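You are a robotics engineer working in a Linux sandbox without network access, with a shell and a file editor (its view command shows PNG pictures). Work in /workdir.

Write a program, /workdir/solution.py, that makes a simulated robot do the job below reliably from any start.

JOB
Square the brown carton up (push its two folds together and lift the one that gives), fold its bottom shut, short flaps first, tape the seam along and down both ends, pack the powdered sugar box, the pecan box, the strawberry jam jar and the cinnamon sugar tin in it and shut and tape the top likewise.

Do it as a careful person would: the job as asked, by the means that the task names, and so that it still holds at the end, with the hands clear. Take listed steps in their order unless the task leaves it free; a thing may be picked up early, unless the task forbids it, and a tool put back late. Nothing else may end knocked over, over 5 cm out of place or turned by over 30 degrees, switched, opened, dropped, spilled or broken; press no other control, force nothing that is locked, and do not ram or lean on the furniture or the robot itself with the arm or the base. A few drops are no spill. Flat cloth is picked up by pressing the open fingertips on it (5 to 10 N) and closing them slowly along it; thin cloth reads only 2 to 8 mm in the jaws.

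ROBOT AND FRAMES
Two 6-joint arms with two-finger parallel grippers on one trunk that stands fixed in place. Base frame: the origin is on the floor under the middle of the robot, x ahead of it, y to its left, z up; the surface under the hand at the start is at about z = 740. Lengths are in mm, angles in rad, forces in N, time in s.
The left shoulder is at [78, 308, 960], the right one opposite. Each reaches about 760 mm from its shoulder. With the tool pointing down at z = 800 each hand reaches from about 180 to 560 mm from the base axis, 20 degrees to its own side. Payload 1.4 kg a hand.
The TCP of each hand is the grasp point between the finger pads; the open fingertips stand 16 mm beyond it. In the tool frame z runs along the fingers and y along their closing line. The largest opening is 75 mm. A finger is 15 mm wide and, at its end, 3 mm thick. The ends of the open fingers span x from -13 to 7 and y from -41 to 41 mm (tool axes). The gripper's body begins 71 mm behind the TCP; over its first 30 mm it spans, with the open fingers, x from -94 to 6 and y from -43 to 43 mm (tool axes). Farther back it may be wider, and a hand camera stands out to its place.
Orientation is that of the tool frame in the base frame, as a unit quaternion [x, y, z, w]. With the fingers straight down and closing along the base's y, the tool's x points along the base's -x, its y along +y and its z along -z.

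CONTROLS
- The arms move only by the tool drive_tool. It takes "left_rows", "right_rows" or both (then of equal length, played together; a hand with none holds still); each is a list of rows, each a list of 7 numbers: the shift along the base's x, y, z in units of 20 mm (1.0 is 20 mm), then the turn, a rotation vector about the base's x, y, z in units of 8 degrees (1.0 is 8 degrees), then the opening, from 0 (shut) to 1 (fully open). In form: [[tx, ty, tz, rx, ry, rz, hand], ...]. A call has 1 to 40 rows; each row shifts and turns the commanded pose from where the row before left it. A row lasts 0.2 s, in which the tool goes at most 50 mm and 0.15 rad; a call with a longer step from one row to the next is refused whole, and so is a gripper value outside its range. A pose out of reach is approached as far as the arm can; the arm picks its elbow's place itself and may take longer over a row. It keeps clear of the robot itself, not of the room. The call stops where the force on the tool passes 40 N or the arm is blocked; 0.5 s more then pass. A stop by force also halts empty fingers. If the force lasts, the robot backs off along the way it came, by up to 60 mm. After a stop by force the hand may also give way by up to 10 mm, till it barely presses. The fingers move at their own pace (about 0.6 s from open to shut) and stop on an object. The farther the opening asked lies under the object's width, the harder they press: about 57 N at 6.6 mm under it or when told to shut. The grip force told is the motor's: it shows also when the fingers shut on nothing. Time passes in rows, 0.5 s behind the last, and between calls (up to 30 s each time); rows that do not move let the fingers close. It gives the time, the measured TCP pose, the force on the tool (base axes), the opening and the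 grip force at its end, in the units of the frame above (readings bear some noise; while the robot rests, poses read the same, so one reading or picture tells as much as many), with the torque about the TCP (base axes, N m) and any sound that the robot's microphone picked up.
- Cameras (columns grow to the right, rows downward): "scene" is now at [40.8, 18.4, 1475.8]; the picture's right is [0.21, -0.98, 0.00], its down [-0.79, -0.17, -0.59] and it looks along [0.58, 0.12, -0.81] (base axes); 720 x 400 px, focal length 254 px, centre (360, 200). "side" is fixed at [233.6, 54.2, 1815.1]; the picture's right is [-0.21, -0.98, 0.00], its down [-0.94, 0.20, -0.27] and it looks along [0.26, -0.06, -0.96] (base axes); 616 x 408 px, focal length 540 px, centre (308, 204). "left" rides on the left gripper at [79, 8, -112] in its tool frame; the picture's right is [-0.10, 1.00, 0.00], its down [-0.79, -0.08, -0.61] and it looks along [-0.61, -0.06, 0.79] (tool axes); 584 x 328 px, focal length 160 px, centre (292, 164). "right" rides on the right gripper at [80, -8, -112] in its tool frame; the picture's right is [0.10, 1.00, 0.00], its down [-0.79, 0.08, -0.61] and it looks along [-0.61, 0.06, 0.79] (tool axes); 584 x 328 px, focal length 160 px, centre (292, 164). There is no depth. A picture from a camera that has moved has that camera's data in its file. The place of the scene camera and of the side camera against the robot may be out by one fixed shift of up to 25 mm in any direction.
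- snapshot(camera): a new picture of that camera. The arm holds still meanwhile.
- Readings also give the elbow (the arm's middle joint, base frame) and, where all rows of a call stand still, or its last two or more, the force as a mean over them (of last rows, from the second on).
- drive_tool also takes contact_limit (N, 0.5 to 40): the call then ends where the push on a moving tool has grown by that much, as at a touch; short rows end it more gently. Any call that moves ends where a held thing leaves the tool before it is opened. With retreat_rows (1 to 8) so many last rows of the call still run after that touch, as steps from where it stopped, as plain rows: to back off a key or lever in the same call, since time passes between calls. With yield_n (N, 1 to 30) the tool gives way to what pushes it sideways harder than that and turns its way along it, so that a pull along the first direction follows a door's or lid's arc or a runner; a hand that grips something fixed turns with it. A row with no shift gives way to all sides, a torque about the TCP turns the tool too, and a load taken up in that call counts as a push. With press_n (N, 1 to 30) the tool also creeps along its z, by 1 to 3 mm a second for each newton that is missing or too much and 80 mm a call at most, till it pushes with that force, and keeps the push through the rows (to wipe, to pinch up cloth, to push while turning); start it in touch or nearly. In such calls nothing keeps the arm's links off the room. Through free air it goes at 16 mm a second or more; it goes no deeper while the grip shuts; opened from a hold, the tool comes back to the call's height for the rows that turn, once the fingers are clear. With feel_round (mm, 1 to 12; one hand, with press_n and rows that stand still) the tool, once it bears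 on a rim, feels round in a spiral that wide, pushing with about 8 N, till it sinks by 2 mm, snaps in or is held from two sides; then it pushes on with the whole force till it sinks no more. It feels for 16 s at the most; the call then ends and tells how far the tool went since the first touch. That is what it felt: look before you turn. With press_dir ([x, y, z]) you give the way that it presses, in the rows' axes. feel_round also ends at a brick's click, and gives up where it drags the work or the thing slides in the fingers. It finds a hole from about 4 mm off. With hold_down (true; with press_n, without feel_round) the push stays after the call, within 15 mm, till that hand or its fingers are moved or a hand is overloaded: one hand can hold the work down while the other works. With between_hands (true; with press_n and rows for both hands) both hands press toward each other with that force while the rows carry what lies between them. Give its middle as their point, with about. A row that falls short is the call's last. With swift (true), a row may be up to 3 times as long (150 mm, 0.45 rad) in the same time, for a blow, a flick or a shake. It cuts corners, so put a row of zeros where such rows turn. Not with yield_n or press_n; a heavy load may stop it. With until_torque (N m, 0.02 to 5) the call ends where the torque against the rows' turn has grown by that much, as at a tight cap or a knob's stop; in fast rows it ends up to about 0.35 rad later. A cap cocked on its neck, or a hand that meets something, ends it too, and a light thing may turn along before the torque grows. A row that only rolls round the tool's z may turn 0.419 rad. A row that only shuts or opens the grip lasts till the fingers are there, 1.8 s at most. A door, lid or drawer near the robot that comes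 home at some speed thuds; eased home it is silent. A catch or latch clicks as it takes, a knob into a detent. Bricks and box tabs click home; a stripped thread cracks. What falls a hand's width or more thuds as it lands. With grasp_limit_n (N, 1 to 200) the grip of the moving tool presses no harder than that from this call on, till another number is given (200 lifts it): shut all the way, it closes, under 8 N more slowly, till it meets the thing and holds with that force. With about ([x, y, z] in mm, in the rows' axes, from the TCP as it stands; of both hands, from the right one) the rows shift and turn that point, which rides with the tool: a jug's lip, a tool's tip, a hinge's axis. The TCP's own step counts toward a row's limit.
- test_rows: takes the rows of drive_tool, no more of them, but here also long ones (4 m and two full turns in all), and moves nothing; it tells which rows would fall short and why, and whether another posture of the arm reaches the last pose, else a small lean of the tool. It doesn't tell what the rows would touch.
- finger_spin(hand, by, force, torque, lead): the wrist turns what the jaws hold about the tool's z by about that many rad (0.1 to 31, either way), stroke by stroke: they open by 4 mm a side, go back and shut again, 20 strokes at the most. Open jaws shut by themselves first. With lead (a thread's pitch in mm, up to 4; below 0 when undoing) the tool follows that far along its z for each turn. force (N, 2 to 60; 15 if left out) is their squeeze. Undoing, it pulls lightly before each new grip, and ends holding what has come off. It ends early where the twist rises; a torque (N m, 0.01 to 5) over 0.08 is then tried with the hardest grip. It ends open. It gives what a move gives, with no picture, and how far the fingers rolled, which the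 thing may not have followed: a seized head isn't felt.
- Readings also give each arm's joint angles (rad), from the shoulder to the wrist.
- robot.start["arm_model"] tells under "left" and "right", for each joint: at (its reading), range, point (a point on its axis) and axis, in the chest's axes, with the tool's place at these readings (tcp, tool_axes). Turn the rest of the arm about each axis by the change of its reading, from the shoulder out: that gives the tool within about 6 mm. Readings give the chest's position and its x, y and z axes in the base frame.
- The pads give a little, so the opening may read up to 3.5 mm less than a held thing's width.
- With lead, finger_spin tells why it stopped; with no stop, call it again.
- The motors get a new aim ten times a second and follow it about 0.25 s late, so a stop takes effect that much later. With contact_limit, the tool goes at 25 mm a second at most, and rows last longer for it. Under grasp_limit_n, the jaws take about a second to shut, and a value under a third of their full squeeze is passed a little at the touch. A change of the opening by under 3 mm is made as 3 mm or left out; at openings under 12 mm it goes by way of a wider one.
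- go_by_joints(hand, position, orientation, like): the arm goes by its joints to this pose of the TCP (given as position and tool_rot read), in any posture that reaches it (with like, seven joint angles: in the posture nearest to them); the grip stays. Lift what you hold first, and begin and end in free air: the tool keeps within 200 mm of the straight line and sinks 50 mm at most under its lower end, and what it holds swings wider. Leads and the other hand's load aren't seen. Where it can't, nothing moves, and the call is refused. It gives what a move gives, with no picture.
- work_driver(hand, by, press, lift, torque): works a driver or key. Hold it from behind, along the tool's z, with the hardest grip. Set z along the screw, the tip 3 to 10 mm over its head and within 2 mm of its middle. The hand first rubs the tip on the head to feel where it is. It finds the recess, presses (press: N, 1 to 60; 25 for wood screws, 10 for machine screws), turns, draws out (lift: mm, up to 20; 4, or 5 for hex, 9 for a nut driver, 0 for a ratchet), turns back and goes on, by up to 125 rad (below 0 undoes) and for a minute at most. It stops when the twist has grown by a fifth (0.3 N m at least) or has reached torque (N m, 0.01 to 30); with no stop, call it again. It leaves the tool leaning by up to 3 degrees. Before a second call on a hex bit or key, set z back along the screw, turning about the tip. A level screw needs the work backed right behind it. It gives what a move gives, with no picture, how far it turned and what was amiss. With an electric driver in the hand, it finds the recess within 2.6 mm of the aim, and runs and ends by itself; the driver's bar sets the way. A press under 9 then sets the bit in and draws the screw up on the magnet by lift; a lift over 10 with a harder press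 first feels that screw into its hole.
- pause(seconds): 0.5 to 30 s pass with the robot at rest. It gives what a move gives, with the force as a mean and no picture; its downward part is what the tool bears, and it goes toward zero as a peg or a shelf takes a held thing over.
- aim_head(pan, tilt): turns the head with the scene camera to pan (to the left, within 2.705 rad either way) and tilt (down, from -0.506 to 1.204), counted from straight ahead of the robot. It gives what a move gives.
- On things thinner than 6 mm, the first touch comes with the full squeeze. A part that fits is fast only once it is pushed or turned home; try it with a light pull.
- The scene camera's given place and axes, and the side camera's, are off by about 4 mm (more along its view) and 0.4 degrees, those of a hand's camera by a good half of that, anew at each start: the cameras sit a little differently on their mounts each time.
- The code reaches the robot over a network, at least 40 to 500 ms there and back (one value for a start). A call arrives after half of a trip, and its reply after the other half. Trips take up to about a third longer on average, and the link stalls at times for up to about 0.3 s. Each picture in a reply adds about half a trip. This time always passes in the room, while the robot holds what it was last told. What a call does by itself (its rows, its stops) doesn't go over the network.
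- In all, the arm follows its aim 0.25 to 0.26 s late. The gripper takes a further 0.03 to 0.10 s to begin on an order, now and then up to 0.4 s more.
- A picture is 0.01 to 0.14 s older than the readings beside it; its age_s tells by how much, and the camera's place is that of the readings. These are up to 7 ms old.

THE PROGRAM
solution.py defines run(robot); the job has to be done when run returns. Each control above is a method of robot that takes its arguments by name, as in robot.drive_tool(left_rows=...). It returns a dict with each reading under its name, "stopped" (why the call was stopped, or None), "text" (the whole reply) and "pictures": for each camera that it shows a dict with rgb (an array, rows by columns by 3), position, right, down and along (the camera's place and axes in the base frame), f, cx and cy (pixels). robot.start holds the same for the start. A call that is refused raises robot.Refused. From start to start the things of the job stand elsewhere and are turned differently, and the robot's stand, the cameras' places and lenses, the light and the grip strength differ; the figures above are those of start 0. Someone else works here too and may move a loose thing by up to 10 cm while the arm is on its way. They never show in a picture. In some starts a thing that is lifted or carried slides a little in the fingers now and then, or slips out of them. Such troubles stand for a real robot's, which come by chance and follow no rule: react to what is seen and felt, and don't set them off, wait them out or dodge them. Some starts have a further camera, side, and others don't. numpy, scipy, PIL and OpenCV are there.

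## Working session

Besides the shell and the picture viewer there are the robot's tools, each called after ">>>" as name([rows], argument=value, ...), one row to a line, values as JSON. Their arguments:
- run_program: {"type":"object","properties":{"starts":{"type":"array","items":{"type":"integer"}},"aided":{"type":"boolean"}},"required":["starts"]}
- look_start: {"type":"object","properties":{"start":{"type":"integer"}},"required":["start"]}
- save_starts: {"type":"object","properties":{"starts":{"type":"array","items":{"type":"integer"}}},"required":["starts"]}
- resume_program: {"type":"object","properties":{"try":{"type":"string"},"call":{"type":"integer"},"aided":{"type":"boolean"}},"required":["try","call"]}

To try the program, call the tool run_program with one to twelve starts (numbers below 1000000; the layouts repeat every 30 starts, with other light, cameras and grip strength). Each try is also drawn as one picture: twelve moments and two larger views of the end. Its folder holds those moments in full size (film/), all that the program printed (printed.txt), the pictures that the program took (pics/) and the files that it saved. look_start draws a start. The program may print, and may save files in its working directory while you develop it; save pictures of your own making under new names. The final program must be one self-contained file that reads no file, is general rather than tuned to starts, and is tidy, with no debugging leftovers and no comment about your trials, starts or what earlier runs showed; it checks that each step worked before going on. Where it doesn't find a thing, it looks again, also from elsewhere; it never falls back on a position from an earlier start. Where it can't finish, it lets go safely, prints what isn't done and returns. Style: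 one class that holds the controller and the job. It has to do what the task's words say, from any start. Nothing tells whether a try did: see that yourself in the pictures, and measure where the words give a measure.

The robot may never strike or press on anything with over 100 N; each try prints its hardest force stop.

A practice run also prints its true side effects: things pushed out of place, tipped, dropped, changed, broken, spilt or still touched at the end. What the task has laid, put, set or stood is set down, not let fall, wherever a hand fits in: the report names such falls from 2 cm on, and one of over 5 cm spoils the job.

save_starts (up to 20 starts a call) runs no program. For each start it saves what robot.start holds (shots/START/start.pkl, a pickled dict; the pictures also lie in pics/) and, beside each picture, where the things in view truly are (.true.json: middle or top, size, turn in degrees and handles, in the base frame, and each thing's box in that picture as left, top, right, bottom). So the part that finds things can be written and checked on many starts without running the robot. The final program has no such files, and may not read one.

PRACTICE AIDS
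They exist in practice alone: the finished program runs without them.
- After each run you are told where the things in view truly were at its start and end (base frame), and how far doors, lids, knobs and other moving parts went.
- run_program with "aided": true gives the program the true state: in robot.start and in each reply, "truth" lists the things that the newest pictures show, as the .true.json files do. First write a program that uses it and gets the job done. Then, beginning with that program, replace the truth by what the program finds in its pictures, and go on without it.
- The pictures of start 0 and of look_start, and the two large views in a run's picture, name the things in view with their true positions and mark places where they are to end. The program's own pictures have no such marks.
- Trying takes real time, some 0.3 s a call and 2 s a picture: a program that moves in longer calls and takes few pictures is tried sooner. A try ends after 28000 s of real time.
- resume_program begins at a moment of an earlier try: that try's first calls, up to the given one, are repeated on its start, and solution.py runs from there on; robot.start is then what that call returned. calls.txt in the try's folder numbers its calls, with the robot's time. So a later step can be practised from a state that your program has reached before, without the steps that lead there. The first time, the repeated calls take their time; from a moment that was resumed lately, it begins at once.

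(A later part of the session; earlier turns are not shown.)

```bash
cd /workdir; cat src/a_head.py; sed -n 1,200p src/b_ctl.py
```

```text
"""Squares a flat carton, folds and tapes its bottom, packs four things, and shuts and tapes its top.

Lengths are in mm, angles in degrees and forces in N, all in the robot's base frame. In the
carton's own frame X runs along its length to the right, Y away from the robot and z up.
"""
import math
from functools import reduce
from itertools import product
from types import SimpleNamespace as Record

import cv2
import numpy as np
from scipy.linalg import block_diag
from scipy.ndimage import map_coordinates
from scipy.spatial.transform import Rotation


class Trouble(Exception):
    """A step has not gone as it should."""


def vec(*parts):
    return np.array(parts, float)


def unit(v):
    return np.asarray(v, float) / np.linalg.norm(v)


def sin(angle):
    return math.sin(math.radians(angle))


def cos(angle):
    return math.cos(math.radians(angle))


def atan2(y, x):
    return math.degrees(math.atan2(y, x))


def wrap(angle, period=360):
    return (angle + period / 2) % period - period / 2


def rot_x(a):
    return np.array([[1, 0, 0], [0, cos(a), -sin(a)], [0, sin(a), cos(a)]])


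def rot_y(a):
    return np.array([[cos(a), 0, sin(a)], [0, 1, 0], [-sin(a), 0, cos(a)]])


def rot_z(a):
    return np.array([[cos(a), -sin(a), 0], [sin(a), cos(a), 0], [0, 0, 1]])


def turn_of(rot):
    """The rotation vector of a matrix, in degrees."""
    return np.degrees(Rotation.from_matrix(rot).as_rotvec())


def turned(turn):
    """The matrix of a rotation vector in degrees."""
    return Rotation.from_rotvec(np.radians(turn)).as_matrix()


def frame(z, x):
    """Axes with the given z, and x as near to the given one as can be."""
    z = unit(z)
    x = unit(x - z * (x @ z))
    return np.column_stack([x, np.cross(z, x), z])


def tool(heading, tilt, camera):
    """Fingers down, the camera toward one heading, then the tips swung by tilt toward another."""
    return rot_z(heading) @ rot_y(-tilt) @ rot_z(camera - heading) @ np.diag([1., -1, -1])


def way(point=None, rot=None, at=(0, 0, 0), grip=None, force=None):
    """A waypoint: the tool's own point `at` comes to `point` and pushes there with `force`.

    What is left out stays as it was.
    """
    return Record(point=point, rot=rot, at=vec(*at), grip=grip, force=force)


def changed(record, **changes):
    return Record(**{**vars(record), **changes})


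def moved(w, shift=0, **changes):
    return changed(w, **{'point': w.point + shift, **changes})


def block(origin, rot, low, high):
    """A solid box as (middle, axes, half sizes)."""
    low, high = vec(*low), vec(*high)
    return origin + rot @ (low + high) / 2, rot, np.abs(high - low) / 2


def edge_points(middle, axes, half):
    """Points along the edges of a box."""
    grid = np.array(list(product(*(np.linspace(-h, h, math.ceil(h / 9) + 1) for h in half))))
    return middle + grid[(np.abs(grid) >= half - 1e-6).sum(1) >= 2] @ axes.T


def box_plates(middle, axes, half):
    """The faces of a box. A plate is its middle, two half sides, and whether it is round and whether printed."""
    sides = axes.T * half[:, None]
    return np.array([(middle + sign * sides[k], sides[k - 1], sides[k - 2], ZERO)
                     for k in range(3) for sign in (1, -1)])


def disc_plates(middle, radius, printed=False):
    """A level disc."""
    return np.array([(middle, (radius, 0, 0), (0, radius, 0), (1, printed, 0))], float)


def can_plates(foot, radius, height):
    """The side and the top of an upright cylinder."""
    side = np.array([((radius * .99, 0, height / 2), (0, radius * .197, 0), (0, 0, height / 2), ZERO)])
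    return np.vstack([disc_plates(foot + UP * height, radius),
                      *(placed(side, foot, rot_z(angle)) for angle in np.arange(0, 360, 22.5))])


def placed(plates, origin, axes):
    """Plates that are given in a frame with this origin and these axes."""
    result = plates.copy()
    result[:, :3] = plates[:, :3] @ axes.T
    result[:, 0] += origin
    return result


def shifted(plates, pivot, move):
    """Plates turned about a pivot and shifted; the move is a shift and a rotation vector."""
    rot = turned(move[3:])
    return placed(plates, pivot - rot @ pivot + move[:3], rot)


def tube_plates(middle, axes, shear, upper, lower, flat):
    """The carton's outer faces: four walls round the z of the axes, the flaps, and a flat one's slits."""
    x, y, z = axes.T
    slant, right, corner = x * cos(shear) + y * sin(shear), x * sin(shear) - y * cos(shear), CARD * sin(shear)
    walls = dict(left=(-100 * x, -right, slant, 70, 54.5), right=(100 * x, right, slant, 70, 54.5),
                 near=(-70 * slant, -y, x, 100, 56.5), far=(70 * slant, y, x, 100, 56.5))
    plates = [(middle + place + out * CARD, side * (half + corner), z * high, ZERO)
              for place, out, side, half, high in walls.values()]
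    for sign, flaps in ((1, upper), (-1, lower)):
        for name, (place, out, side, half, high) in walls.items():
            reach = (sign * z * cos(flaps[name]) - out * sin(flaps[name])) * (high + 14.5) / 2
            plates.append((middle + place + out * CARD + sign * z * high + reach, side * half, reach, ZERO))
        if flat:
            plates.append((middle - 100 * x + 70 * slant + y * (CARD + .3) + sign * z * 91, x * 2, z * 35, (0, 1, 0)))
    return np.array(plates)


def first_hit(plates, origin, rays):
    """How far along each ray the nearest plate lies, and which one it is."""
    sides = np.stack([plates[:, 1], plates[:, 2], np.cross(plates[:, 1], plates[:, 2])], 2)
    dual = np.linalg.inv(sides)
    start, run = dual @ (origin - plates[:, 0])[:, :, None], dual @ rays.T
    far = -start[:, 2] / (run[:, 2] + 1e-15)
    a, b = (np.abs(start[:, k] + far * run[:, k]) for k in (0, 1))
    inside = np.where(plates[:, 3, :1] > 0, np.hypot(a, b), np.maximum(a, b)) <= 1
    far = np.where(inside & (far > 12), far, 1e6)
    return far.min(0), far.argmin(0)


UP, ZERO, LEVEL = vec(0, 0, 1), vec(0, 0, 0), np.eye(3)
TABLE = 740.
HANDS = ('left', 'right')

# The arms: joint ranges, joint stiffness (N m/rad), the tool's axes at the wrist, the fingertips.
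LOW, HIGH = vec(-148, -88, 2, -88, -88, -118), vec(148, 118, 168, 88, 88, 118)
LOWEST_AIM = LOW + vec(1, 1, 16, .5, .5, .5)
STIFFNESS = vec(80, 80, 80, 10, 10, 10)
FARTHEST_LEAD = 100.
FLANGE = rot_y(90)
TIP = vec(-3, 0, 16)
OPEN = 75.

# The carton between its creases, its card, its flaps' creases above the table, its shear when flat.
LENGTH, WIDTH, FLAP, CARD = 204., 144., 71.5, 3.8
HINGE_INVERTED, HINGE_UPRIGHT = 178.5, 109.
FLAT = 2
SIDES = ('left', 'right', 'near', 'far')
STRAIGHT, SHUT = dict.fromkeys(SIDES, 0), dict.fromkeys(SIDES, 90)

# From this angle on, a long flap is pressed down from above rather than taken in the fingers.
LEANING = 42

# The tape gun as it lies, x along its handle toward the roller: its parts and the roller's middle.
GUN_PARTS = (((-153, -28, 16), (-20, -6, 42)), ((-21, -46, 0), (87, 62, 58)),
             ((87, -63, 0), (154, -22, 58)))
ROLLER = vec(143, -52, 29)

# Its red handle and core, and the tool's pose on the handle for taping and for just moving it.
GUN_RED = np.vstack([box_plates(*block(ZERO, LEVEL, (-153, -28, 14), (-27, -7, 44))),
                     disc_plates(vec(33, 8, 54), 37.5)])
TAPING_HOLD = way(vec(-50, -17, 29), rot_y(-22) @ frame(-UP, vec(1, 0, 0)))
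MOVING_HOLDS = [way(vec(-68, -17, 29), tool(0, tilt, camera))
                for tilt, camera in ((42, 180), (28, 180), (12, 180), (12, 0), (-15, 0))]

# Blends of log red, green and blue in which things stand out from whatever is round them.
TINTS = dict(card=(-.4, -.4, -.2), blue=(-.6, 0, .6), green=(-.6, 1, -.4), red=(1, -1, 0), white=(-.5, -.2, .7),
             tape=(.7, 0, -.7))
BROWN, ANY_COLOUR = 'card tape', 'card tape red'

# Things by name: size, the radius of a round one's label, the tints of its face and edges, the turns to search.
THINGS = {'powdered sugar box': ((50, 80, 36), 0, 'blue', ANY_COLOUR, 180),
          'pecan box': ((48, 76, 32), 0, 'green', ANY_COLOUR, 180),
          'strawberry jam jar': ((50, 50, 44), 19, 'white', ANY_COLOUR, 0),
          'cinnamon sugar tin': ((55, 55, 40), 22.5, 'red', ANY_COLOUR, 0),
          'tray': ((202, 202, 10), 0, 'white', 'white', 90),
          'tape gun': ((307, 125, 58), 0, 'red', 'red', 360)}

# The head's pan and tilt (rad) for the work, and for looking elsewhere.
GLANCES = ((-.25, .95), (.25, 1.1), (-.6, .8))

# Where the right hand looks for the tape gun.
LOOKOUT = way(vec(400, -540, 960), tool(-20, 15, 160))

# Edges: how many directions are told apart, the slope of a faint one, and the grey level lost in grain.
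DIRECTIONS, FAINT, DARK = 12, .012, 50

# How far off the scene camera's pose and the joints' zeros may be, and a hand besides that.
SCENE_DOUBT, JOINT_DOUBT = (15, 15, 15, .4, .4, .4), (.8, .8, 1.2, 2, 2, 3.5)
HAND_DOUBT = vec(3, 3, 3, .9, .9, .9)


class Packer:
    """The controller of both arms, the cameras' measurements and the job."""

    def __init__(self, robot):
        self.robot = robot
        self.reply = robot.start
        self.arm = {}
        for hand, side in zip(HANDS, (1, -1)):
            arm = self.arm[hand] = Record(
                side=side, base=vec(*self.reply['chest position']) + vec(60, 300 * side, 0),
                grip=min(OPEN, self.reply[hand + '_grip_width']), at=ZERO, bias=ZERO, offset=np.zeros(6),
                weight=None, cargo=[], outline=[], trim=np.zeros(6))
            self.take_over(hand)
        self.scene_error = np.zeros(6)
        self.doubt = np.diag(np.square(SCENE_DOUBT + JOINT_DOUBT * 2))
        *self.things, self.tray, self.gun = (
            Record(name=name, size=vec(*size), disc=disc, tint=tint, edges=edges, period=period, foot=None, yaw=0,
                   held=None, done=False, grasp=None, relay=None)
            for name, (size, disc, tint, edges, period) in THINGS.items())
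        for thing, end in zip(self.things, (-1, 1, -1, 1)):
            thing.end = end
        self.gun.home = self.gun.rest = self.gun.hold = None
        self.edge = self.carton = self.spot = None
        self.shapes, self.views, self.folded = {}, {}, []
        self.calibrated = self.gun.seen = False
        self.sealed = self.attempt = self.lost = self.veer = 0

    # ------------------------------------------------------------------ the arms' model

    def solve(self, hand, point, rot):
        """The joint angles for a TCP pose, and how many degrees they keep from their limits."""
        wrist = point - rot @ vec(44, 0, 166.3) - self.arm[hand].base
        yaw = atan2(wrist[1], wrist[0])
        local = rot_z(-yaw) @ rot @ FLANGE.T
        swing = math.degrees(math.asin(np.clip(local[1, 0], -1, 1)))
        pitch = wrap(atan2(-local[2, 0], local[0, 0]) - 60) + 60
        rest = rot_z(-swing) @ rot_y(-pitch) @ local
        out = math.hypot(wrist[0], wrist[1]) - 20 - 74 * cos(pitch)
        up = wrist[2] + 74 * sin(pitch)
        span, upper, fore = math.hypot(out, up), 264, 252.3
        bend = math.degrees(math.acos(np.clip(
            (span ** 2 - upper ** 2 - fore ** 2) / (2 * upper * fore), -1, 1)))
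        shoulder = atan2(out, up) - atan2(fore * sin(bend), upper + fore * cos(bend))
        elbow = bend + 13.76
        q = vec(yaw, shoulder, elbow, pitch + 90 - shoulder - elbow, swing,
                atan2(rest[2, 1], rest[1, 1]))
        stretch = bend - 10 - max(0, span - upper - fore)
        motors = q - self.arm[hand].offset
        return q, min((motors - LOW).min(), (HIGH - motors).min(), stretch / 2, 160 - elbow)

    def forward(self, hand, q):
        """The TCP pose for these joint angles, with each joint's place and axis."""
        place, rot, places, axes = self.arm[hand].base, LEVEL, [], []
        chain = ((rot_z, 2, 0, (20, 0, 0)), (rot_y, 1, 0, (0, 0, 264)),
                 (rot_y, 1, -90, (245, 0, 60)), (rot_y, 1, 0, (74, 0, 0)),
                 (rot_z, 2, 0, (0, 0, 0)), (rot_x, 0, 0, (166.3, 0, -44)))
        for angle, (about, axis, zero, link) in zip(q, chain):
            places.append(place)
            axes.append(rot[:, axis])
            rot = rot @ about(angle + zero)
            place = place + rot @ link
        return place, rot @ FLANGE, np.array(places), np.array(axes)

    def torques(self, hand, q, force, at):
        """The joint torques (N m) that push with a force at a point of the tool."""
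        point, rot, places, axes = self.forward(hand, q)
        return np.cross(axes, point + rot @ at - places) @ force / 1000

    def lag(self, hand, q, torque):
        """How far each joint trails its command for friction, and how far it sags."""
        point, rot, places, axes = self.forward(hand, q)
        middles = [*(places[1:4] + places[2:5]) / 2, point + rot @ vec(-40, 0, -115)]
        masses = (1.3, 1., .5, 1.)
        lever = np.zeros(6)
        for j in (1, 2, 3):
            arm = sum(m * (c - places[j]) for m, c in zip(masses[j - 1:], middles[j - 1:]))
            lever[j] = np.cross(arm, -UP) @ axes[j] / 1000
        friction = vec(.33, .77, .26, 1.23, 1, .89)
        friction += vec(0, .95, 1.45, 2.25, 0, 0) * np.abs(lever - torque / 9.8)
        return friction, vec(0, -.35 * lever[1], -.1, 0, 0, 0)

    # ------------------------------------------------------------------ moving

    def call(self, control, **arguments):
        reply = getattr(self.robot, control)(**arguments)
        if 'left_position' in reply:
            self.reply = reply
        return reply

    def reading(self, hand):
        """The TCP pose as the motors tell it."""
        return (vec(*self.reply[hand + '_position']),
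                Rotation.from_quat(self.reply[hand + '_tool_rot']).as_matrix())

    def joints(self, hand):
        """The joint angles, put right by what the cameras have shown."""
        q, side = np.degrees(self.reply[hand + '_joint angles']), self.arm[hand].side
        return vec(-side * q[0], q[1], q[3], q[4], side * (q[5] - 90), -side * q[6]) + self.arm[hand].offset

    def pose(self, hand):
        """The TCP pose as it truly is."""
        point, rot = self.forward(hand, self.joints(hand))[:2]
        return point + self.arm[hand].bias, rot

    def width(self, hand):
        return self.reply[hand + '_grip_width']

    def where(self, hand):
        """Where the hand's working point has got to."""
        point, rot = self.pose(hand)
        return point + rot @ self.arm[hand].at

    def aim(self, hand):
        """The waypoint that the hand was last sent to."""
        arm = self.arm[hand]
        point, rot = self.forward(hand, arm.q)[:2]
        return way(point + rot @ arm.at + arm.bias, rot, arm.at, arm.grip, arm.force)

    def take_over(self, hand):
        """Goes on from where the hand is, as the robot does after a stop."""
        arm = self.arm[hand]
        arm.q, arm.command, arm.force = self.joints(hand), self.reading(hand), ZERO
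        arm.slack, arm.push, arm.trim = np.zeros(6), np.zeros(6), np.zeros(6)

    def posture(self, hand, w):
        return self.solve(hand, w.point - w.rot @ w.at - self.arm[hand].bias, w.rot)

    def leg(self, hand, start, end, shares, by_joints):
        """Joint angles along a straight leg, or along one that is straight in the joints."""
        first, last = self.posture(hand, start)[0], self.posture(hand, end)[0]
        if by_joints:
            return [first + (last - first) * u for u in shares]
        origin = start.point + start.rot @ (end.at - start.at)
        turn = turn_of(end.rot @ start.rot.T)
        return [self.posture(hand, way(origin + (end.point - origin) * u,
                                       turned(turn * u) @ start.rot, end.at))[0] for u in shares]

    def go(self, pace=25, rows=1, rest=1, by_joints=False, squeeze=None, **ways):
        """Takes each named hand through its waypoints, in step; pace is in mm a row."""
        ways = {hand: w if isinstance(w, list) else [w] for hand, w in ways.items()}
        now = {hand: self.aim(hand) for hand in ways}
        plan = {hand: [] for hand in ways}
        for k in range(max(map(len, ways.values()))):
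            goal, count = {}, rows
            for hand, stops in ways.items():
                w, old = stops[min(k, len(stops) - 1)], now[hand]
                given = {key: value for key, value in vars(w).items() if value is not None}
                goal[hand] = new = Record(**{**vars(old), **given})
                if w.point is None:
                    new.at = old.at
                poses = [self.forward(hand, q)[:2] for q in
                         self.leg(hand, old, new, np.linspace(0, 1, 5), by_joints)]
                for (p0, r0), (p1, r1) in zip(poses, poses[1:]):
                    count = max(count, 4 * np.linalg.norm(p1 - p0) / pace,
                                4 * np.linalg.norm(turn_of(r1 @ r0.T)) / min(7, 2.5 + pace / 8))
                count = max(count, np.linalg.norm(new.force - old.force) / 2.5)
            count = math.ceil(count - 1e-3)
            shares = np.arange(1, count + 1) / count
            for hand, new in goal.items():
                old = now[hand]
                plan[hand] += [(q, new.grip, old.force + (new.force - old.force) * u, new.at)
                               for q, u in zip(self.leg(hand, old, new, shares, by_joints), shares)]
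            now = goal
        self.play(plan, rest, squeeze)

    def row(self, hand, q, grip, force, at):
        """One row toward these joint angles, leading them by friction, sag and the wanted push."""
        arm = self.arm[hand]
        torque = self.torques(hand, q, force, at)
        if arm.weight:
            torque = torque + self.torques(hand, q, UP * arm.weight[0], arm.weight[1])
        push = np.degrees(torque / STIFFNESS)
        if force.any():
            lead = self.forward(hand, q + 1.15 * push)[0] - self.forward(hand, q)[0]
            push = push * min(1, FARTHEST_LEAD / np.linalg.norm(lead))
        arm.slack = np.clip(arm.slack + (q - arm.q + .3 * (push - arm.push)) / .12, -1, 1)
        arm.trim = arm.trim * np.exp(-np.abs(q - arm.q) / 2)
        arm.q, arm.push, arm.grip, arm.force, arm.at = q, push, grip, force, at
        friction, sag = self.lag(hand, q, torque)
        wanted = q - arm.offset + arm.slack * friction + sag + arm.trim + push
        point, rot = self.forward(hand, np.clip(wanted, LOWEST_AIM, HIGH - .5))[:2]
        shift, turn = point - arm.command[0], turn_of(rot @ arm.command[1].T)
        share = min(1, 49 / (np.linalg.norm(shift) + 1e-9), 8.4 / (np.linalg.norm(turn) + 1e-9))
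        arm.command = arm.command[0] + shift * share, turned(turn * share) @ arm.command[1]
        return [*map(float, shift * share / 20), *map(float, turn * share / 8), float(grip / OPEN)]

    def play(self, plan, rest, squeeze):
        """Sends a plan in calls of 40 rows at most. A flap that slips off a finger is no stop."""
        plan = {hand: steps + steps[-1:] * rest for hand, steps in plan.items()}
        limit = {} if squeeze is None else {'grasp_limit_n': squeeze}
        total, sent, slips = len(next(iter(plan.values()))), 0, 0
        while sent < total:
            rows = {hand + '_rows': [self.row(hand, *step) for step in steps[sent:sent + 40]]
                    for hand, steps in plan.items()}
            stop = self.call('drive_tool', **rows, **limit)['stopped'] or ''
            lost = [hand for hand in HANDS if self.arm[hand].cargo and self.width(hand) < 12]
            if 'left the tool' in stop and slips < 3 and not lost:
                sent += int(stop.split('row')[1].split()[0].strip(':,')) - 1
                for hand in HANDS:
                    arm = self.arm[hand]
                    arm.command = self.reading(hand)
                    steps = plan.get(hand, [(arm.q, arm.grip, arm.force, arm.at)] * total)
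                    plan[hand] = steps[:sent] + steps[sent:sent + 1] * 2 + steps[sent:]
                total, slips = total + 2, slips + 1
            elif stop or 'out of reach' in self.reply['text']:
                for hand in HANDS if stop else plan:
                    self.take_over(hand)
                raise Trouble(stop.split('(the')[0] or 'a pose is out of reach')
            elif lost:
                raise Trouble(f'the {lost[0]} hand has lost what it held')
            else:
                sent += 40

    def settle(self, *hands):
        """Trims the command of hands in free air till they read what was asked."""
        for _ in range(3):
            plan = {}
            for hand in hands:
                arm = self.arm[hand]
                error = np.clip(arm.q, LOWEST_AIM + arm.offset + .5, HIGH + arm.offset - 1) - self.joints(hand)
                miss = np.linalg.norm(self.where(hand) - self.aim(hand).point)
                if miss > 2 or np.abs(error).max() > .7:
                    large, ahead = np.abs(error) > .15, error * arm.slack > .9 * np.abs(error)
                    arm.trim = np.where(large, np.where(ahead, np.clip(arm.trim + error, -4, 4), 0), arm.trim)
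                    arm.slack = np.where(large, np.sign(error), arm.slack)
                    plan[hand] = [(arm.q, arm.grip, arm.force, arm.at)]
```

```bash
cd /workdir; sed -n 200,364p src/b_ctl.py; ls runs/101_start53; cat dev/rep.py; grep -n "blocked" runs/09[4-9]*/log.txt runs/10*/log.txt | grep -v TROUBLE | cut -c1-150
```

```text
                    plan[hand] = [(arm.q, arm.grip, arm.force, arm.at)]
            if not plan:
                return
            self.play(plan, 2, None)

    def step(self, hand, shift, pace=15, **changes):
        self.go(pace, **{hand: moved(self.aim(hand), shift, **changes)})

    # ------------------------------------------------------------------ keeping clear

    def shape(self, hand, grip):
        """The hand as boxes and as points on them, in the tool's axes."""
        half = round(grip / 6) * 3
        if (hand, half) not in self.shapes:
            rail, lens = 65 - half * .58, 8 * self.arm[hand].side
            parts = [((-94, -rail, -101), (6, rail, -71)), ((-77, -33, -200), (-11, 33, -101)),
                     ((-11, lens - 6, -140), (70, lens + 6, -118)),
                     ((70, lens - 14, -136), (103, lens + 14, -103))]
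            points = [point for part in parts for point in edge_points(*block(ZERO, LEVEL, *part))]
            for side, back in product((1, -1), (0, 10, 20, 32, 45, 59, 73, 87)):
                wide, thick = 13 + .93 * max(0, back - 5), half + 3 + .2 * back
                points += [(x, side * thick, 16 - back) for x in np.linspace(-wide, 7, 3)]
                if back in (20, 45, 87):
                    parts.append(((-wide, side * half, 16 - back), (7, side * thick, 16 - back * .4)))
            self.shapes[hand, half] = parts, np.array(points)
        return self.shapes[hand, half]

    def hand_blocks(self, hand, w=None, cargo=True):
        """A hand and its forearm as an obstacle, where it is or at a waypoint."""
        w = w or self.aim(hand)
        point = w.point - w.rot @ w.at
        blocks = [block(point, w.rot, *part) for part in self.shape(hand, w.grip or 0)[0]]
        places, axes = self.forward(hand, self.posture(hand, w)[0])[2:]
        for a, b in (places[2:4], places[3:5], (places[4] + axes[4] * 45, places[4] + axes[4] * 78)):
            blocks.append(block(a, frame(b - a, vec(.01, .02, 1)), (-42, -42, -20),
                                (42, 42, np.linalg.norm(b - a) + 20)))
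        return blocks + [(point + w.rot @ middle, w.rot @ axes, half)
                         for middle, axes, half in self.arm[hand].cargo if cargo]

    def load(self, hand, blocks=(), weight=None):
        """Notes what the hand now carries: boxes of the room, and their weight with its point."""
        w, arm = self.aim(hand), self.arm[hand]
        point = w.point - w.rot @ w.at
        arm.cargo = [((middle - point) @ w.rot, w.rot.T @ axes, half) for middle, axes, half in blocks]
        arm.outline = [edge_points(*part) for part in arm.cargo]
        arm.weight = weight and (weight[0], (weight[1] - point) @ w.rot)

    @staticmethod
    def thing_block(thing):
        return block(thing.foot, rot_z(thing.yaw), thing.size * vec(-.5, -.5, 0), thing.size * vec(.5, .5, 1))

    def room(self, carton=True, but=None):
        """What stands about, as boxes: table, leaflet, trunk, tray, things, tape gun and carton."""
        blocks = [block(ZERO, LEVEL, (self.edge, -900, 600), (1200, 900, TABLE)),
                  block(vec(self.edge + 400, 0, TABLE), rot_y(12), (0, -560, 0), (300, 200, 320)),
                  block(ZERO, LEVEL, (-200, -480, 925), (176, 480, 950))]
        blocks += [self.thing_block(thing) for thing in (self.tray, *self.things)
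                   if thing is not but and not thing.held and not thing.done]
        if self.gun is not but and not self.gun.held:
            blocks += [block(self.gun.foot, rot_z(self.gun.yaw), *part) for part in GUN_PARTS]
        return blocks + (self.carton_blocks() if carton else [])

    @staticmethod
    def gaps(points, blocks):
        """Each point's distance from the nearest box, below 0 inside."""
        middles, axes, halves = map(np.array, zip(*blocks))
        out = np.abs((points[None] - middles[:, None]) @ axes) - halves[:, None]
        return (np.linalg.norm(np.maximum(out, 0), axis=2) + np.minimum(out.max(2), 0)).min(0)

    def clearance(self, hand, q, grip, blocks, bare=0, cargo=True):
        """The least gap between arm and boxes, or hand and upper arm, but for so many mm of the fingertips."""
        point, rot, places, axes = self.forward(hand, q)
        points = self.shape(hand, grip)[1]
        points = np.vstack([points[points[:, 2] <= 16 - bare], *self.arm[hand].outline * cargo])
        points = point + self.arm[hand].bias + points @ rot.T
        links = np.vstack([np.linspace(places[2], places[3], 7), places[4] + axes[4] * 62])
        gaps, upper = self.gaps(np.vstack([points, links]), blocks), unit(places[2] - places[1])
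        beside = points - places[1] - np.clip((points - places[1]) @ upper, 0, 264)[:, None] * upper
        return min(gaps[:-8].min(), (gaps[-8:] - (42, 40, 37, 33, 29, 25, 22, 36)).min(),
                   np.linalg.norm(beside, axis=1).min() - 55)

    def rate(self, hand, ways, blocks=None, bare=25, floor=-1e9):
        """How well a hand can take these waypoints: the least of its reach and its clearance."""
        postures = [self.posture(hand, w) for w in ways]
        worth = min(1.5 * margin for _, margin in postures)
        for w, (q, _) in zip(ways, postures):
            if worth > floor and w.force is not None:
                led = q - self.arm[hand].offset + np.degrees(self.torques(hand, q, w.force, w.at) / STIFFNESS)
                worth = min(worth, 3 * (led - LOW).min() + 6, 3 * (HIGH - led).min() + 6)
            if worth > floor and blocks:
                worth = min(worth, self.clearance(hand, q, w.grip or 0, blocks, bare, False))
        return worth

    def choose(self, hand, options, blocks=None, bare=25, enough=20):
        """The first option (name, waypoints) that rates well enough, else the best, with its rate."""
        best = (-1e9, None, None)
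        for name, ways in options:
            worth = self.rate(hand, ways, blocks, bare, best[0])
            if worth > best[0]:
                best = (worth, name, ways)
                if worth >= enough:
                    break
        return best

    def travel(self, hand, goal, pace=40):
        """Goes to a waypoint in free air, round whatever is in the way."""
        self.arm[hand].bias = ZERO
        blocks = self.room() + self.hand_blocks(HANDS[hand == 'left'])
        start = self.aim(hand)
        goal = moved(goal, force=ZERO, grip=start.grip if goal.grip is None else goal.grip)
        first, (last, margin) = self.posture(hand, start)[0], self.posture(hand, goal)
        if margin < -15:
            raise Trouble(f'the {hand} hand cannot reach where it has to go')
        ends = [self.clearance(hand, q, goal.grip, blocks) for q in (first, last)]

        def raised(q, by):
            """The arm drawn up and in at its shoulder and elbow."""
            return q + vec(0, -by, -.2 * by, .2 * by, 0, 0)

        middle, best = (first + last) / 2, (-1e9, None)
        routes = [[]] + [[raised(middle, by)] for by in (8, 16, 26)]
        for by in (6, 14, 24):
            routes += [[raised(first, by)], [raised(last, by)], [raised(first, by), raised(last, by)],
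                       [raised(first, by), raised(middle, by + 10), raised(last, by)]]
        for route in routes:
            stops = [first, *route, last]
            path = np.vstack([np.linspace(a, b, 2 + int(np.abs(b - a).max() / 6))
                              for a, b in zip(stops, stops[1:])])
            points = np.array([self.forward(hand, q)[0] for q in path])
            worth = 0
            for q, point in zip(path, points):
                wanted = min(30, *(gap + .25 * np.linalg.norm(point - end) - 1
                                   for gap, end in zip(ends, points[[0, -1]])))
                worth = min(worth, self.clearance(hand, q, goal.grip, blocks) - wanted)
                if worth < best[0]:
                    break
            if worth > best[0]:
                best = (worth, route)
            if worth >= 0:
                break
        vias = [way(*self.forward(hand, q)[:2], grip=goal.grip, force=ZERO) for q in best[1]]
        self.go(pace, by_joints=True, **{hand: vias + [goal]})

    def aside(self, hand):
        """A place for a hand out of the scene camera's view of the work."""
        side = self.arm[hand].side
        return way(vec(330, 440 * side, 990), tool(20 * side, 20, 180 + 20 * side))

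    def park(self, *hands):
        for hand in hands:
            if np.linalg.norm(self.aim(hand).point - self.aside(hand).point) > 30:
                self.travel(hand, self.aside(hand))

    def flee(self, hand):
        """Has the robot find its own way aside for an empty hand that is stuck close to its trunk."""
        goal = self.aside(hand)
        if not self.arm[hand].cargo and np.linalg.norm(self.where(hand) - goal.point) > 60:
            self.call('go_by_joints', hand=hand, position=goal.point.tolist(),
                      orientation=Rotation.from_matrix(goal.rot).as_quat().tolist())
            self.take_over(hand)

    def let_go(self, **shifts):
        """Ends all pushing where these hands are, and draws them off by the given shifts."""
        here = {hand: changed(self.aim(hand), point=self.where(hand), force=ZERO) for hand in shifts}
        self.go(12, **{hand: [w, moved(w, shifts[hand] / 5), moved(w, shifts[hand])] for hand, w in here.items()})
calls.txt
film
film.png
log.txt
marks.json
pics
printed.txt
shots.pkl
solution.py
state259.pkl
state260.pkl
state298.pkl
state299.pkl
state339.pkl
"""replay of pictures from runs >= 092: Rep(run).at(k) restores the program's state before picture k"""
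import sys,glob,json,pickle,time
sys.path.insert(0,'/workdir/tools'); from pn import files
exec(''.join(open(f).read() for f in sorted(glob.glob('/workdir/src/*.py'))))
exec(open('/workdir/dev/aid.py').read().split('class Dev')[0])
def I(v): return '(' + ','.join(str(int(round(x))) for x in v) + ')'
class Rep(Packer):
    def __init__(s,run):
        s.S,s.F=files(run)
        class R: start=s.S[0]['reply']; Refused=KeyError
        super().__init__(R); s.run=run
    def index(s,n,cam='s'): return min((k for k in range(len(s.S)) if s.S[k]['cam'].startswith(cam)),key=lambda k:abs(s.S[k]['n']-n))
    def goto(s,k):
        s.k=k; s.__dict__.update(pickle.loads(s.S[k]['state'])); [vars(t).update(edges=THINGS[t.name][3],period=THINGS[t.name][4]) for t in (*s.things,s.tray,s.gun)]; s.reply=s.S[k]['reply']; s.sh=s.S[k]; return s
    def call(s,control,**kw):
        k=next(k for k in range(s.k,len(s.S)) if s.S[k]['cam']==kw['camera']); sh=s.S[k]
        return {'pictures':{sh['cam']:{**sh['pic'],'rgb':cv2.imread(s.F[k])[...,::-1]}}}
    def true(s):
        t=true_carton(s.sh['truth'],88); return t and as_record(t,s.carton)
    def err(s,c=None):
        c=c or s.carton; r=s.true(); return vec(*(rot_z(c.yaw).T@(c.foot-r.foot))[:2],wrap(c.yaw-r.yaw,180),c.shear-r.shear)
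    def draw(s,view,plates,im=None,col=(0,255,0),sc=2):
        if im is None: im=cv2.resize(np.uint8(np.clip(np.exp(view.light)-DARK,0,255))[...,::-1],None,fx=sc,fy=sc)
        for p in s.contours(view,plates).pixels: cv2.circle(im,tuple(np.int32((p+.5)*sc)),1,col,-1)
        return im
runs/094_start62/log.txt:460:#628 roll_long:7 l(-75,-1,203) e(13,-25,76) F(-1,4,-9) w9 r(-72,-38,212) e(-3,-8,7) F(-1,3,-3) w54 | c 441,-263,105 yaw -
runs/094_start62/log.txt:488:#682 roll_long:7 l(-70,-2,186) e(18,-26,59) F(-5,3,-11) w3 r(151,-181,248) e(0,2,-2) F(0,-1,2) w75 | c 498,-239,103 yaw -
runs/095_start69/log.txt:219:#98 carry:2 l(-114,11,0) e(-14,11,5) F(16,2,-7) w0 r(230,-8,32) e(-5,-5,4) F(-16,1,-1) w11 | c 400,-412,17 yaw -118 th 6 
runs/096_start39/log.txt:351:#645 centre_open:6 l(-108,8,72) e(-4,8,-7) F(5,-1,1) w0 r(113,0,78) e(9,0,-1) F(-6,1,-1) w74 pecan(44,35,23) h7,33 | c 42
runs/097_start49/log.txt:115:#189 fold_longs:23 l(-53,9,198) e(7,9,14) F(1,-1,-11) w30 r(78,41,195) e(1,20,10) F(1,-4,1) w42 | c 420,-236,126 yaw -61 
runs/097_start50/log.txt:63:#131 carry:2 l(-109,6,2) e(-9,6,3) F(22,1,-8) w0 r(241,3,37) e(3,2,5) F(-17,0,-3) w11 | c 395,-418,18 yaw -97 th 6 up[4,0,
runs/097_start50/log.txt:91:#193 carry:2 l(-103,6,5) e(-3,6,7) F(19,1,-7) w0 r(251,3,31) e(4,0,1) F(-16,0,-1) w19 | c 393,-442,16 yaw -98 th 2 up[6,0,
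runs/097_start75/log.txt:117:#201 fold_longs:23 l(-49,4,206) e(11,4,21) F(-1,0,-10) w30 r(79,42,196) e(2,21,11) F(1,-3,0) w42 | c 409,-240,126 yaw -66
runs/100_start55/log.txt:188:#357 fold_longs:16 l(-58,11,185) e(2,11,1) F(0,-1,-9) w30 r(68,-5,189) e(-2,-5,4) F(0,1,-1) w52 | c 441,-217,126 yaw -64 
runs/101_start53/log.txt:28:#255 fold_longs:13 l(-51,11,188) e(9,11,3) F(0,-1,-10) w30 r(74,-7,196) e(-3,-7,16) F(0,3,-5) w44 | c 431,-253,126 yaw -61
runs/101_start53/log.txt:48:#294 fold_longs:13 l(-59,-1,185) e(1,-1,1) F(-1,0,-8) w30 r(77,-3,196) e(0,-3,17) F(0,2,-5) w44 | c 421,-260,126 yaw -62 t
```

```bash
cd /workdir; cat dev/aid.py; cat tools/mk2.sh
```

```text
# ======================= practice harness (never part of the final program)
import pickle, glob, sys, time, os, json
np.set_printoptions(precision=0, suppress=True, linewidth=200)
CFG = dict(stop=None, pics=True, vision=False)
NAMES = {'powdered sugar box': 'sugar', 'pecan box': 'pecan', 'strawberry jam jar': 'jar', 'cinnamon sugar tin': 'tin'}
def true_carton(T, th0=2.):
    """R, O (front wall centre), theta, flap angles by true name"""
    th = th0
    for k, f in (('left wall', lambda v: v), ('right wall', lambda v: v), ('back wall', lambda v: 180 - v)):
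        if k in T: th = f(T[k]['now']); break
    u = vec(cos(th), 0, sin(th)); n = vec(-sin(th), 0, cos(th))
    W = {'front': vec(0, 0, 0), 'left': vec(-100, 0, 1.9) + 70 * u + 1.9 * n, 'right': vec(100, 0, 1.9) + 70 * u - 1.9 * n, 'back': vec(0, 0, 3.8) + 140 * u}
    M = []; Q = []
    if 'carton' in T and T['carton']['size'][2] < 10: M.append(vec(0, 0, 0)); Q.append(T['carton']['centre'])
    for w, c in W.items():
        if w + ' wall' in T: M.append(c); Q.append(T[w + ' wall']['centre'])
        for e, s in (('bottom', -1), ('top', 1)):
            t = T.get(f'{w} {e} flap')
            if t: M.append(c + vec(0, s * (55.6 if w in ('front', 'back') else 51.8), 0)); Q.append(t['pivot'])
    if len(M) < 3: return None
    M = np.array(M); Q = np.array(Q, float)
    if np.linalg.svd(M - M.mean(0))[1][1] < 20: return None
    R = Rotation.align_vectors(Q - Q.mean(0), M - M.mean(0))[0].as_matrix(); O = Q.mean(0) - R @ M.mean(0)
    return dict(R=R, O=O, th=th, c=O + R @ (vec(0, 0, 1.9) + 70 * u), W={w: O + R @ c for w, c in W.items()}, fl={k[:-5]: t['now'] for k, t in T.items() if 'flap' in k})
def as_record(t, old=None):
    R, th = t['R'], t['th']
    if abs(R[2, 1]) > .7:
        X = R[:, 0] * np.sign(R[:, 0] @ rot_z(old.yaw if old is not None else -80)[:, 0]); yaw = atan2(X[1], X[0]); C = rot_z(yaw); end = 'top' if R[2, 1] > 0 else 'bottom'
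        loc = {w: C.T @ (p - t['c']) for w, p in t['W'].items()}
        who = dict(left=min(loc, key=lambda w: loc[w][0]), right=max(loc, key=lambda w: loc[w][0]), near=min(loc, key=lambda w: loc[w][1]), far=max(loc, key=lambda w: loc[w][1]))
        d = loc[who['far']] - loc[who['near']]
        fl = {k: t['fl'].get(f'{w} {end}', old.flaps[k] if old is not None and old.hinge else 0) for k, w in who.items()}
        return Record(foot=vec(*t['c'][:2], TABLE), yaw=yaw, shear=atan2(d[1], d[0]), hinge=HINGE_INVERTED if t['c'][2] > 835 else HINGE_UPRIGHT, flaps=fl)
    X = R[:, 0] * np.sign(-R[1, 0]); low = min(('front', 'back'), key=lambda w: t['W'][w][2])
    return Record(foot=vec(*t['W'][low][:2], TABLE), yaw=atan2(X[1], X[0]), shear=th, hinge=0, flaps={})
class Dev(Packer):
    def __init__(s, robot):
        super().__init__(robot); s.n = 0; s.th = 2.; s.t0 = time.time(); s.current = ''; s.tried = {}; s.c0 = time.process_time()
        if robot.start['t'] > 0:
            for f in sorted(glob.glob('/workdir/runs/*/marks.json'), reverse=True):
                hit = [m for m in json.load(open(f)) if -.01 < robot.start['t'] - m[0] < 31 and np.abs(vec(*m[1], *m[2]) - vec(*robot.start['left_position'], *robot.start['right_position'])).max() < 3]
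                if hit: s.__dict__.update(pickle.load(open(f[:-10] + f'state{hit[-1][3]}.pkl', 'rb'))); break
            else: raise SystemExit(f'no state {robot.start["t"]} {robot.start["left_position"]} {robot.start["right_position"]}')
        s.logf = open('log.txt', 'w'); s.marks = []; s.shots = []; s.truths = robot.start.get('truth') or []; s.out = []
        if CFG.get('fresh', True): s.tried = {}
    def log(s, *a): print(*a, file=s.logf, flush=True)
    def truth(s): return {t['name'].replace('brown carton ', '').replace('brown ', ''): t for t in s.truths}
    def state(s):
        t = true_carton(s.truth(), s.th)
        if not t: return ''
        s.th = t['th']; r = as_record(t); R = t['R']; tilt = max(min(abs(R[2, i]), np.sqrt(max(0, 1 - R[2, i] ** 2))) for i in range(3))
        fl = ' '.join(f"{k[0]}{k.split()[1][0].upper()}={v:.0f}" for k, v in sorted(t['fl'].items(), key=lambda x: x[0].split()[::-1]) if abs(v) > 2.5 and not (abs(v - 90) < 1.5 and (s.sealed and 'bottom' in k or s.carton and s.carton.taped)))
        return f"| c {t['c'][0]:.0f},{t['c'][1]:.0f},{t['c'][2] - 740:.0f} yaw {r.yaw:.0f} th {r.shear:.0f} " + (f"up {np.round(R[2] * 100).astype(int).tolist()} ".replace(' ', '') + ' ' if tilt > .03 else '') + fl
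    def felt(s, h):
        a = s.arm[h]; q = s.joints(h); qc = s.solve(h, *a.command)[0] + a.offset; f, sag = s.lag(h, q, np.radians(a.push) * STIFFNESS)
        tau = STIFFNESS * np.radians(qc - q - a.trim - a.slack * f - sag)
        if a.weight: tau = tau - s.torques(h, q, UP * a.weight[0], a.weight[1])
        J = np.array([s.torques(h, q, e, a.at) for e in LEVEL]); W = 1 / (STIFFNESS * np.radians(f))
        return np.linalg.lstsq((J * W).T, tau * W, rcond=None)[0]
    def true_roller(s):
        g = s.truth().get('red tape gun'); t = true_carton(s.truth(), s.th)
        if not (g and s.gun.held and t): return ''
        G = s.gun_in_hand(s.gun.hold)[1]; u = unit(vec(*g['handles'][0]) - g['centre']); u0 = unit(vec(-94, -17, 0))
        G = Rotation.align_vectors([u, G[:, 2]], [u0, UP], [10, 1])[0].as_matrix(); c = as_record(t, s.carton)
        return 'R' + I(rot_z(c.yaw).T @ (g['centre'] + G @ (ROLLER - vec(0, 0, 29)) - c.foot) - UP * (c.hinge + 6)) + ' '
    def rel(s, h): return I(rot_z(s.carton.yaw).T @ (s.where(h) - s.carton.foot) - UP * (s.carton.hinge + 6) * (s.gun.held == h)) if s.carton else I(s.where(h))
    def call(s, control, **kw):
        r = super().call(control, **kw); s.n += 1
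        if r.get('truth') is not None: s.truths = r['truth']
        f = sys._getframe(1)
        while f.f_code.co_name in ('play', 'go', 'step', 'call', 'picture', 'between', 'roll', 'look', '<listcomp>'): f = f.f_back
        who = f.f_code.co_name + (':' + f.f_back.f_code.co_name if f.f_code.co_name in ('travel', 'settle', 'park', 'line_up', 'let_go') else f':{f.f_lineno - f.f_code.co_firstlineno}')
        if control == 'snapshot':
            s.shots.append(dict(n=s.n, cam=kw['camera'], who=who, step=s.current, truth=s.truth(), pic={k: v for k, v in r['pictures'][kw['camera']].items() if k != 'rgb'}, head=s.reply.get('head pan, tilt'),
                                state=pickle.dumps({k: getattr(s, k) for k in ('arm', 'carton', 'gun', 'things', 'tray', 'scene_error', 'doubt', 'sealed', 'edge', 'spot')}), reply={k: v for k, v in s.reply.items() if k not in ('pictures', 'truth', 'text', 'arm_model')}))
        if control == 'drive_tool':
            C = rot_z(s.carton.yaw) if s.carton else LEVEL; o = ''
            for h in HANDS:
                if h + '_rows' in kw and not who.startswith('travel') or r['stopped']: o += f"{h[0]}{s.rel(h)} e{I(C.T @ (s.where(h) - s.aim(h).point))} F{I(C.T @ s.felt(h))} w{s.width(h):.0f} "
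            if o: o += s.true_roller()
            for k, v in NAMES.items():
                t = s.truth().get(k)
                if t and k == getattr(s, 'packing', '') and 'pack' in s.current: o += f"{v}{I(C.T @ (vec(*t['centre']) - s.carton.foot))} h{t['foot_top_z'][0] - 740:.0f},{t['foot_top_z'][1] - t['foot_top_z'][0]:.0f} "
            extra = [l[:170] for l in r['text'].split('\n') if not l.startswith(('t:', 'left_', 'right_', 'chest', 'head', 'left joints', 'right joints', 'stop'))] + ([r['stopped'][:110]] if r['stopped'] else [])
            if not who.startswith(('settle', 'line_up', 'travel')) or extra or who.startswith('travel') and CFG.get('travels'): s.log(f"#{s.n} {who} {o}{s.state()}", *[' >>' + e for e in extra if e])
        return r
    def measure(s, *a, **k):
        v, s.fits = super().measure(*a, **k); return v, s.fits
    def look(s, *hands, **k):
        before = {h: s.where(h) for h in hands}; out = super().look(*hands, **k); s.nl = 0; c = s.carton; t = true_carton(s.truth(), s.th); C = rot_z(c.yaw)
        o = f'  #{s.n} look ' + ' '.join(f'{n[0]}{100 * f.share:.0f}' for n, f in s.fits.items()) + ' ' + ''.join(f'{h[0]}{s.rel(h)}d{I(C.T @ (s.where(h) - before[h]))} ' for h in hands) + s.true_roller()
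        if t:
            r = as_record(t, c); o += f'err{I([*(C.T @ (c.foot - r.foot))[:2], wrap(c.yaw - r.yaw, 180), c.shear - r.shear])} ' + ('WRONG SHAPE ' if r.hinge != c.hinge else '')
            if c.hinge and r.hinge: o += ' '.join(f'{n[0]}={c.flaps[n]:.0f}/{r.flaps[n]:.0f}' for n in SIDES if abs(c.flaps[n] - r.flaps[n]) > 7 or n in k.get('flaps', ()))
        else: o += f'c{I([*c.foot[:2], c.yaw, c.shear, c.hinge])} {I(c.flaps.values())}'
        s.log(o); return out
    def thing_err(s, thing):
        t = s.truth().get(thing.name.replace('tape', 'red tape'))
        return t and thing.foot is not None and [*(thing.foot[:2] - t['centre'][:2]), wrap(thing.yaw - t['yaw'], thing.period or .01)]
    def find(s, view, thing, *a):
        ok = super().find(view, thing, *a); e = s.thing_err(thing)
        if view.name != 'scene' or not ok or e and np.linalg.norm(e[:2]) > 18: s.log(f'  #{s.n} find {view.name[0]} {thing.name[:5]} {ok}', I(e) if e else '')
        return ok
    def look_at(s, thing, hand):
        b = s.where(hand)
        s.fits = {hand: Record(share=0, points=0)}
        try: d = super().look_at(thing, hand)
        finally: e = s.thing_err(thing); s.log(f'  #{s.n} look_at {thing.name[:5]} {hand[0]}{100 * s.fits[hand].share:.0f}/{s.fits[hand].points} d{I(s.where(hand) - b)}', I(e) if e else '')
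        return d
    def calibrate(s):
        super().calibrate(); s.log('   scene', I(s.scene_error[:3]), 'offsets', *[s.arm[h].offset.round(1).tolist() for h in HANDS])
    def check_hold(s):
        a = super().check_hold(); s.log(f'  #{s.n} hold', I(s.gun.hold.point - TAPING_HOLD.point), I(turn_of(s.gun.hold.rot @ TAPING_HOLD.rot.T))); return a
    def tape_shows(s, *a, **k):
        t = super().tape_shows(*a, **k); s.log('   tape', a[0], k, ''.join('.#'[int(x)] for x in t)); return t
    def mark(s):
        st = {k: v for k, v in s.__dict__.items() if k not in ('robot', 'reply', 'logf', 'marks', 'shots', 'truths', 'shapes', 't0', 'c0', 'out', 'views', 'fits')}
        pickle.dump(st, open(f'state{s.n}.pkl', 'wb')); r = s.reply
        s.marks.append([r['t'], list(r['left_position']), list(r['right_position']), s.n]); json.dump(s.marks, open('marks.json', 'w'))
    def choose(s, hand, options, *a, **k):
        b = super().choose(hand, options, *a, **k); f = sys._getframe(1)
        import traceback
        if b[0] < 9 and not any(k in g.f_code.co_name for g, _ in traceback.walk_stack(f) for k in ('rate_', 'better_', 'relay_', 'choose_thing', 'best_push')): s.log(f'   {f.f_code.co_name} {b[0]:.0f} {str(b[1])[:20]}')
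        return b
    def choose_thing(s, things):
        b = super().choose_thing(things); s.packing = b[0].name; s.log('   chosen', b[0].name, I(b[0].foot), b[1], b[3] and I(b[3].foot), 'of', len(things)); return b
    def slide_flat(s, path):
        s.log('   slide', I([*s.carton.foot[:2], s.carton.yaw]), [I([*a[:2], b]) for a, b in path]); super().slide_flat(path)
    def back_off(s):
        s.log('!! TROUBLE', sys.exc_info()[1]); s.troubles = getattr(s, 'troubles', 0) + 1; s.out[-1] += '!'; super().back_off()
    def take_step(s, name, step):
        if CFG['stop'] and CFG['stop'] in name or getattr(s, 'troubles', 0) > CFG.get('bad', 7): raise StopIteration
        s.current = name; s.log(f'== {name} {s.attempt} (call {s.n})'); w = name.split(); s.out.append(f"{w[0][:2]}{w[2][:2] if len(w) > 2 else ''}@{s.n}")
        super().take_step(name, step); s.mark()
    def work(s):
        s.troubles = 0
        try: super().work()
        except StopIteration: pass
        finally: pickle.dump(s.shots, open('shots.pkl', 'wb')); print(*s.out, f'end@{s.n} real {time.time() - s.t0:.0f}s cpu {time.process_time() - s.c0:.0f}', s.state())
def I(v): return '(' + ','.join(str(int(round(x))) for x in v) + ')'
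def run(robot): Dev(robot).work()
#!/bin/bash
# mk2.sh [python statement for CFG] [extra files]
cd /workdir; cfg="$1"; shift; cat src/*.py dev/aid.py "$@" > solution.py; echo "CFG.update($cfg)" >> solution.py; python3 -m pyflakes solution.py 2>/dev/null | grep -v "imported but\|redefinition"; python3 -c "import ast;ast.parse(open('solution.py').read())"
```

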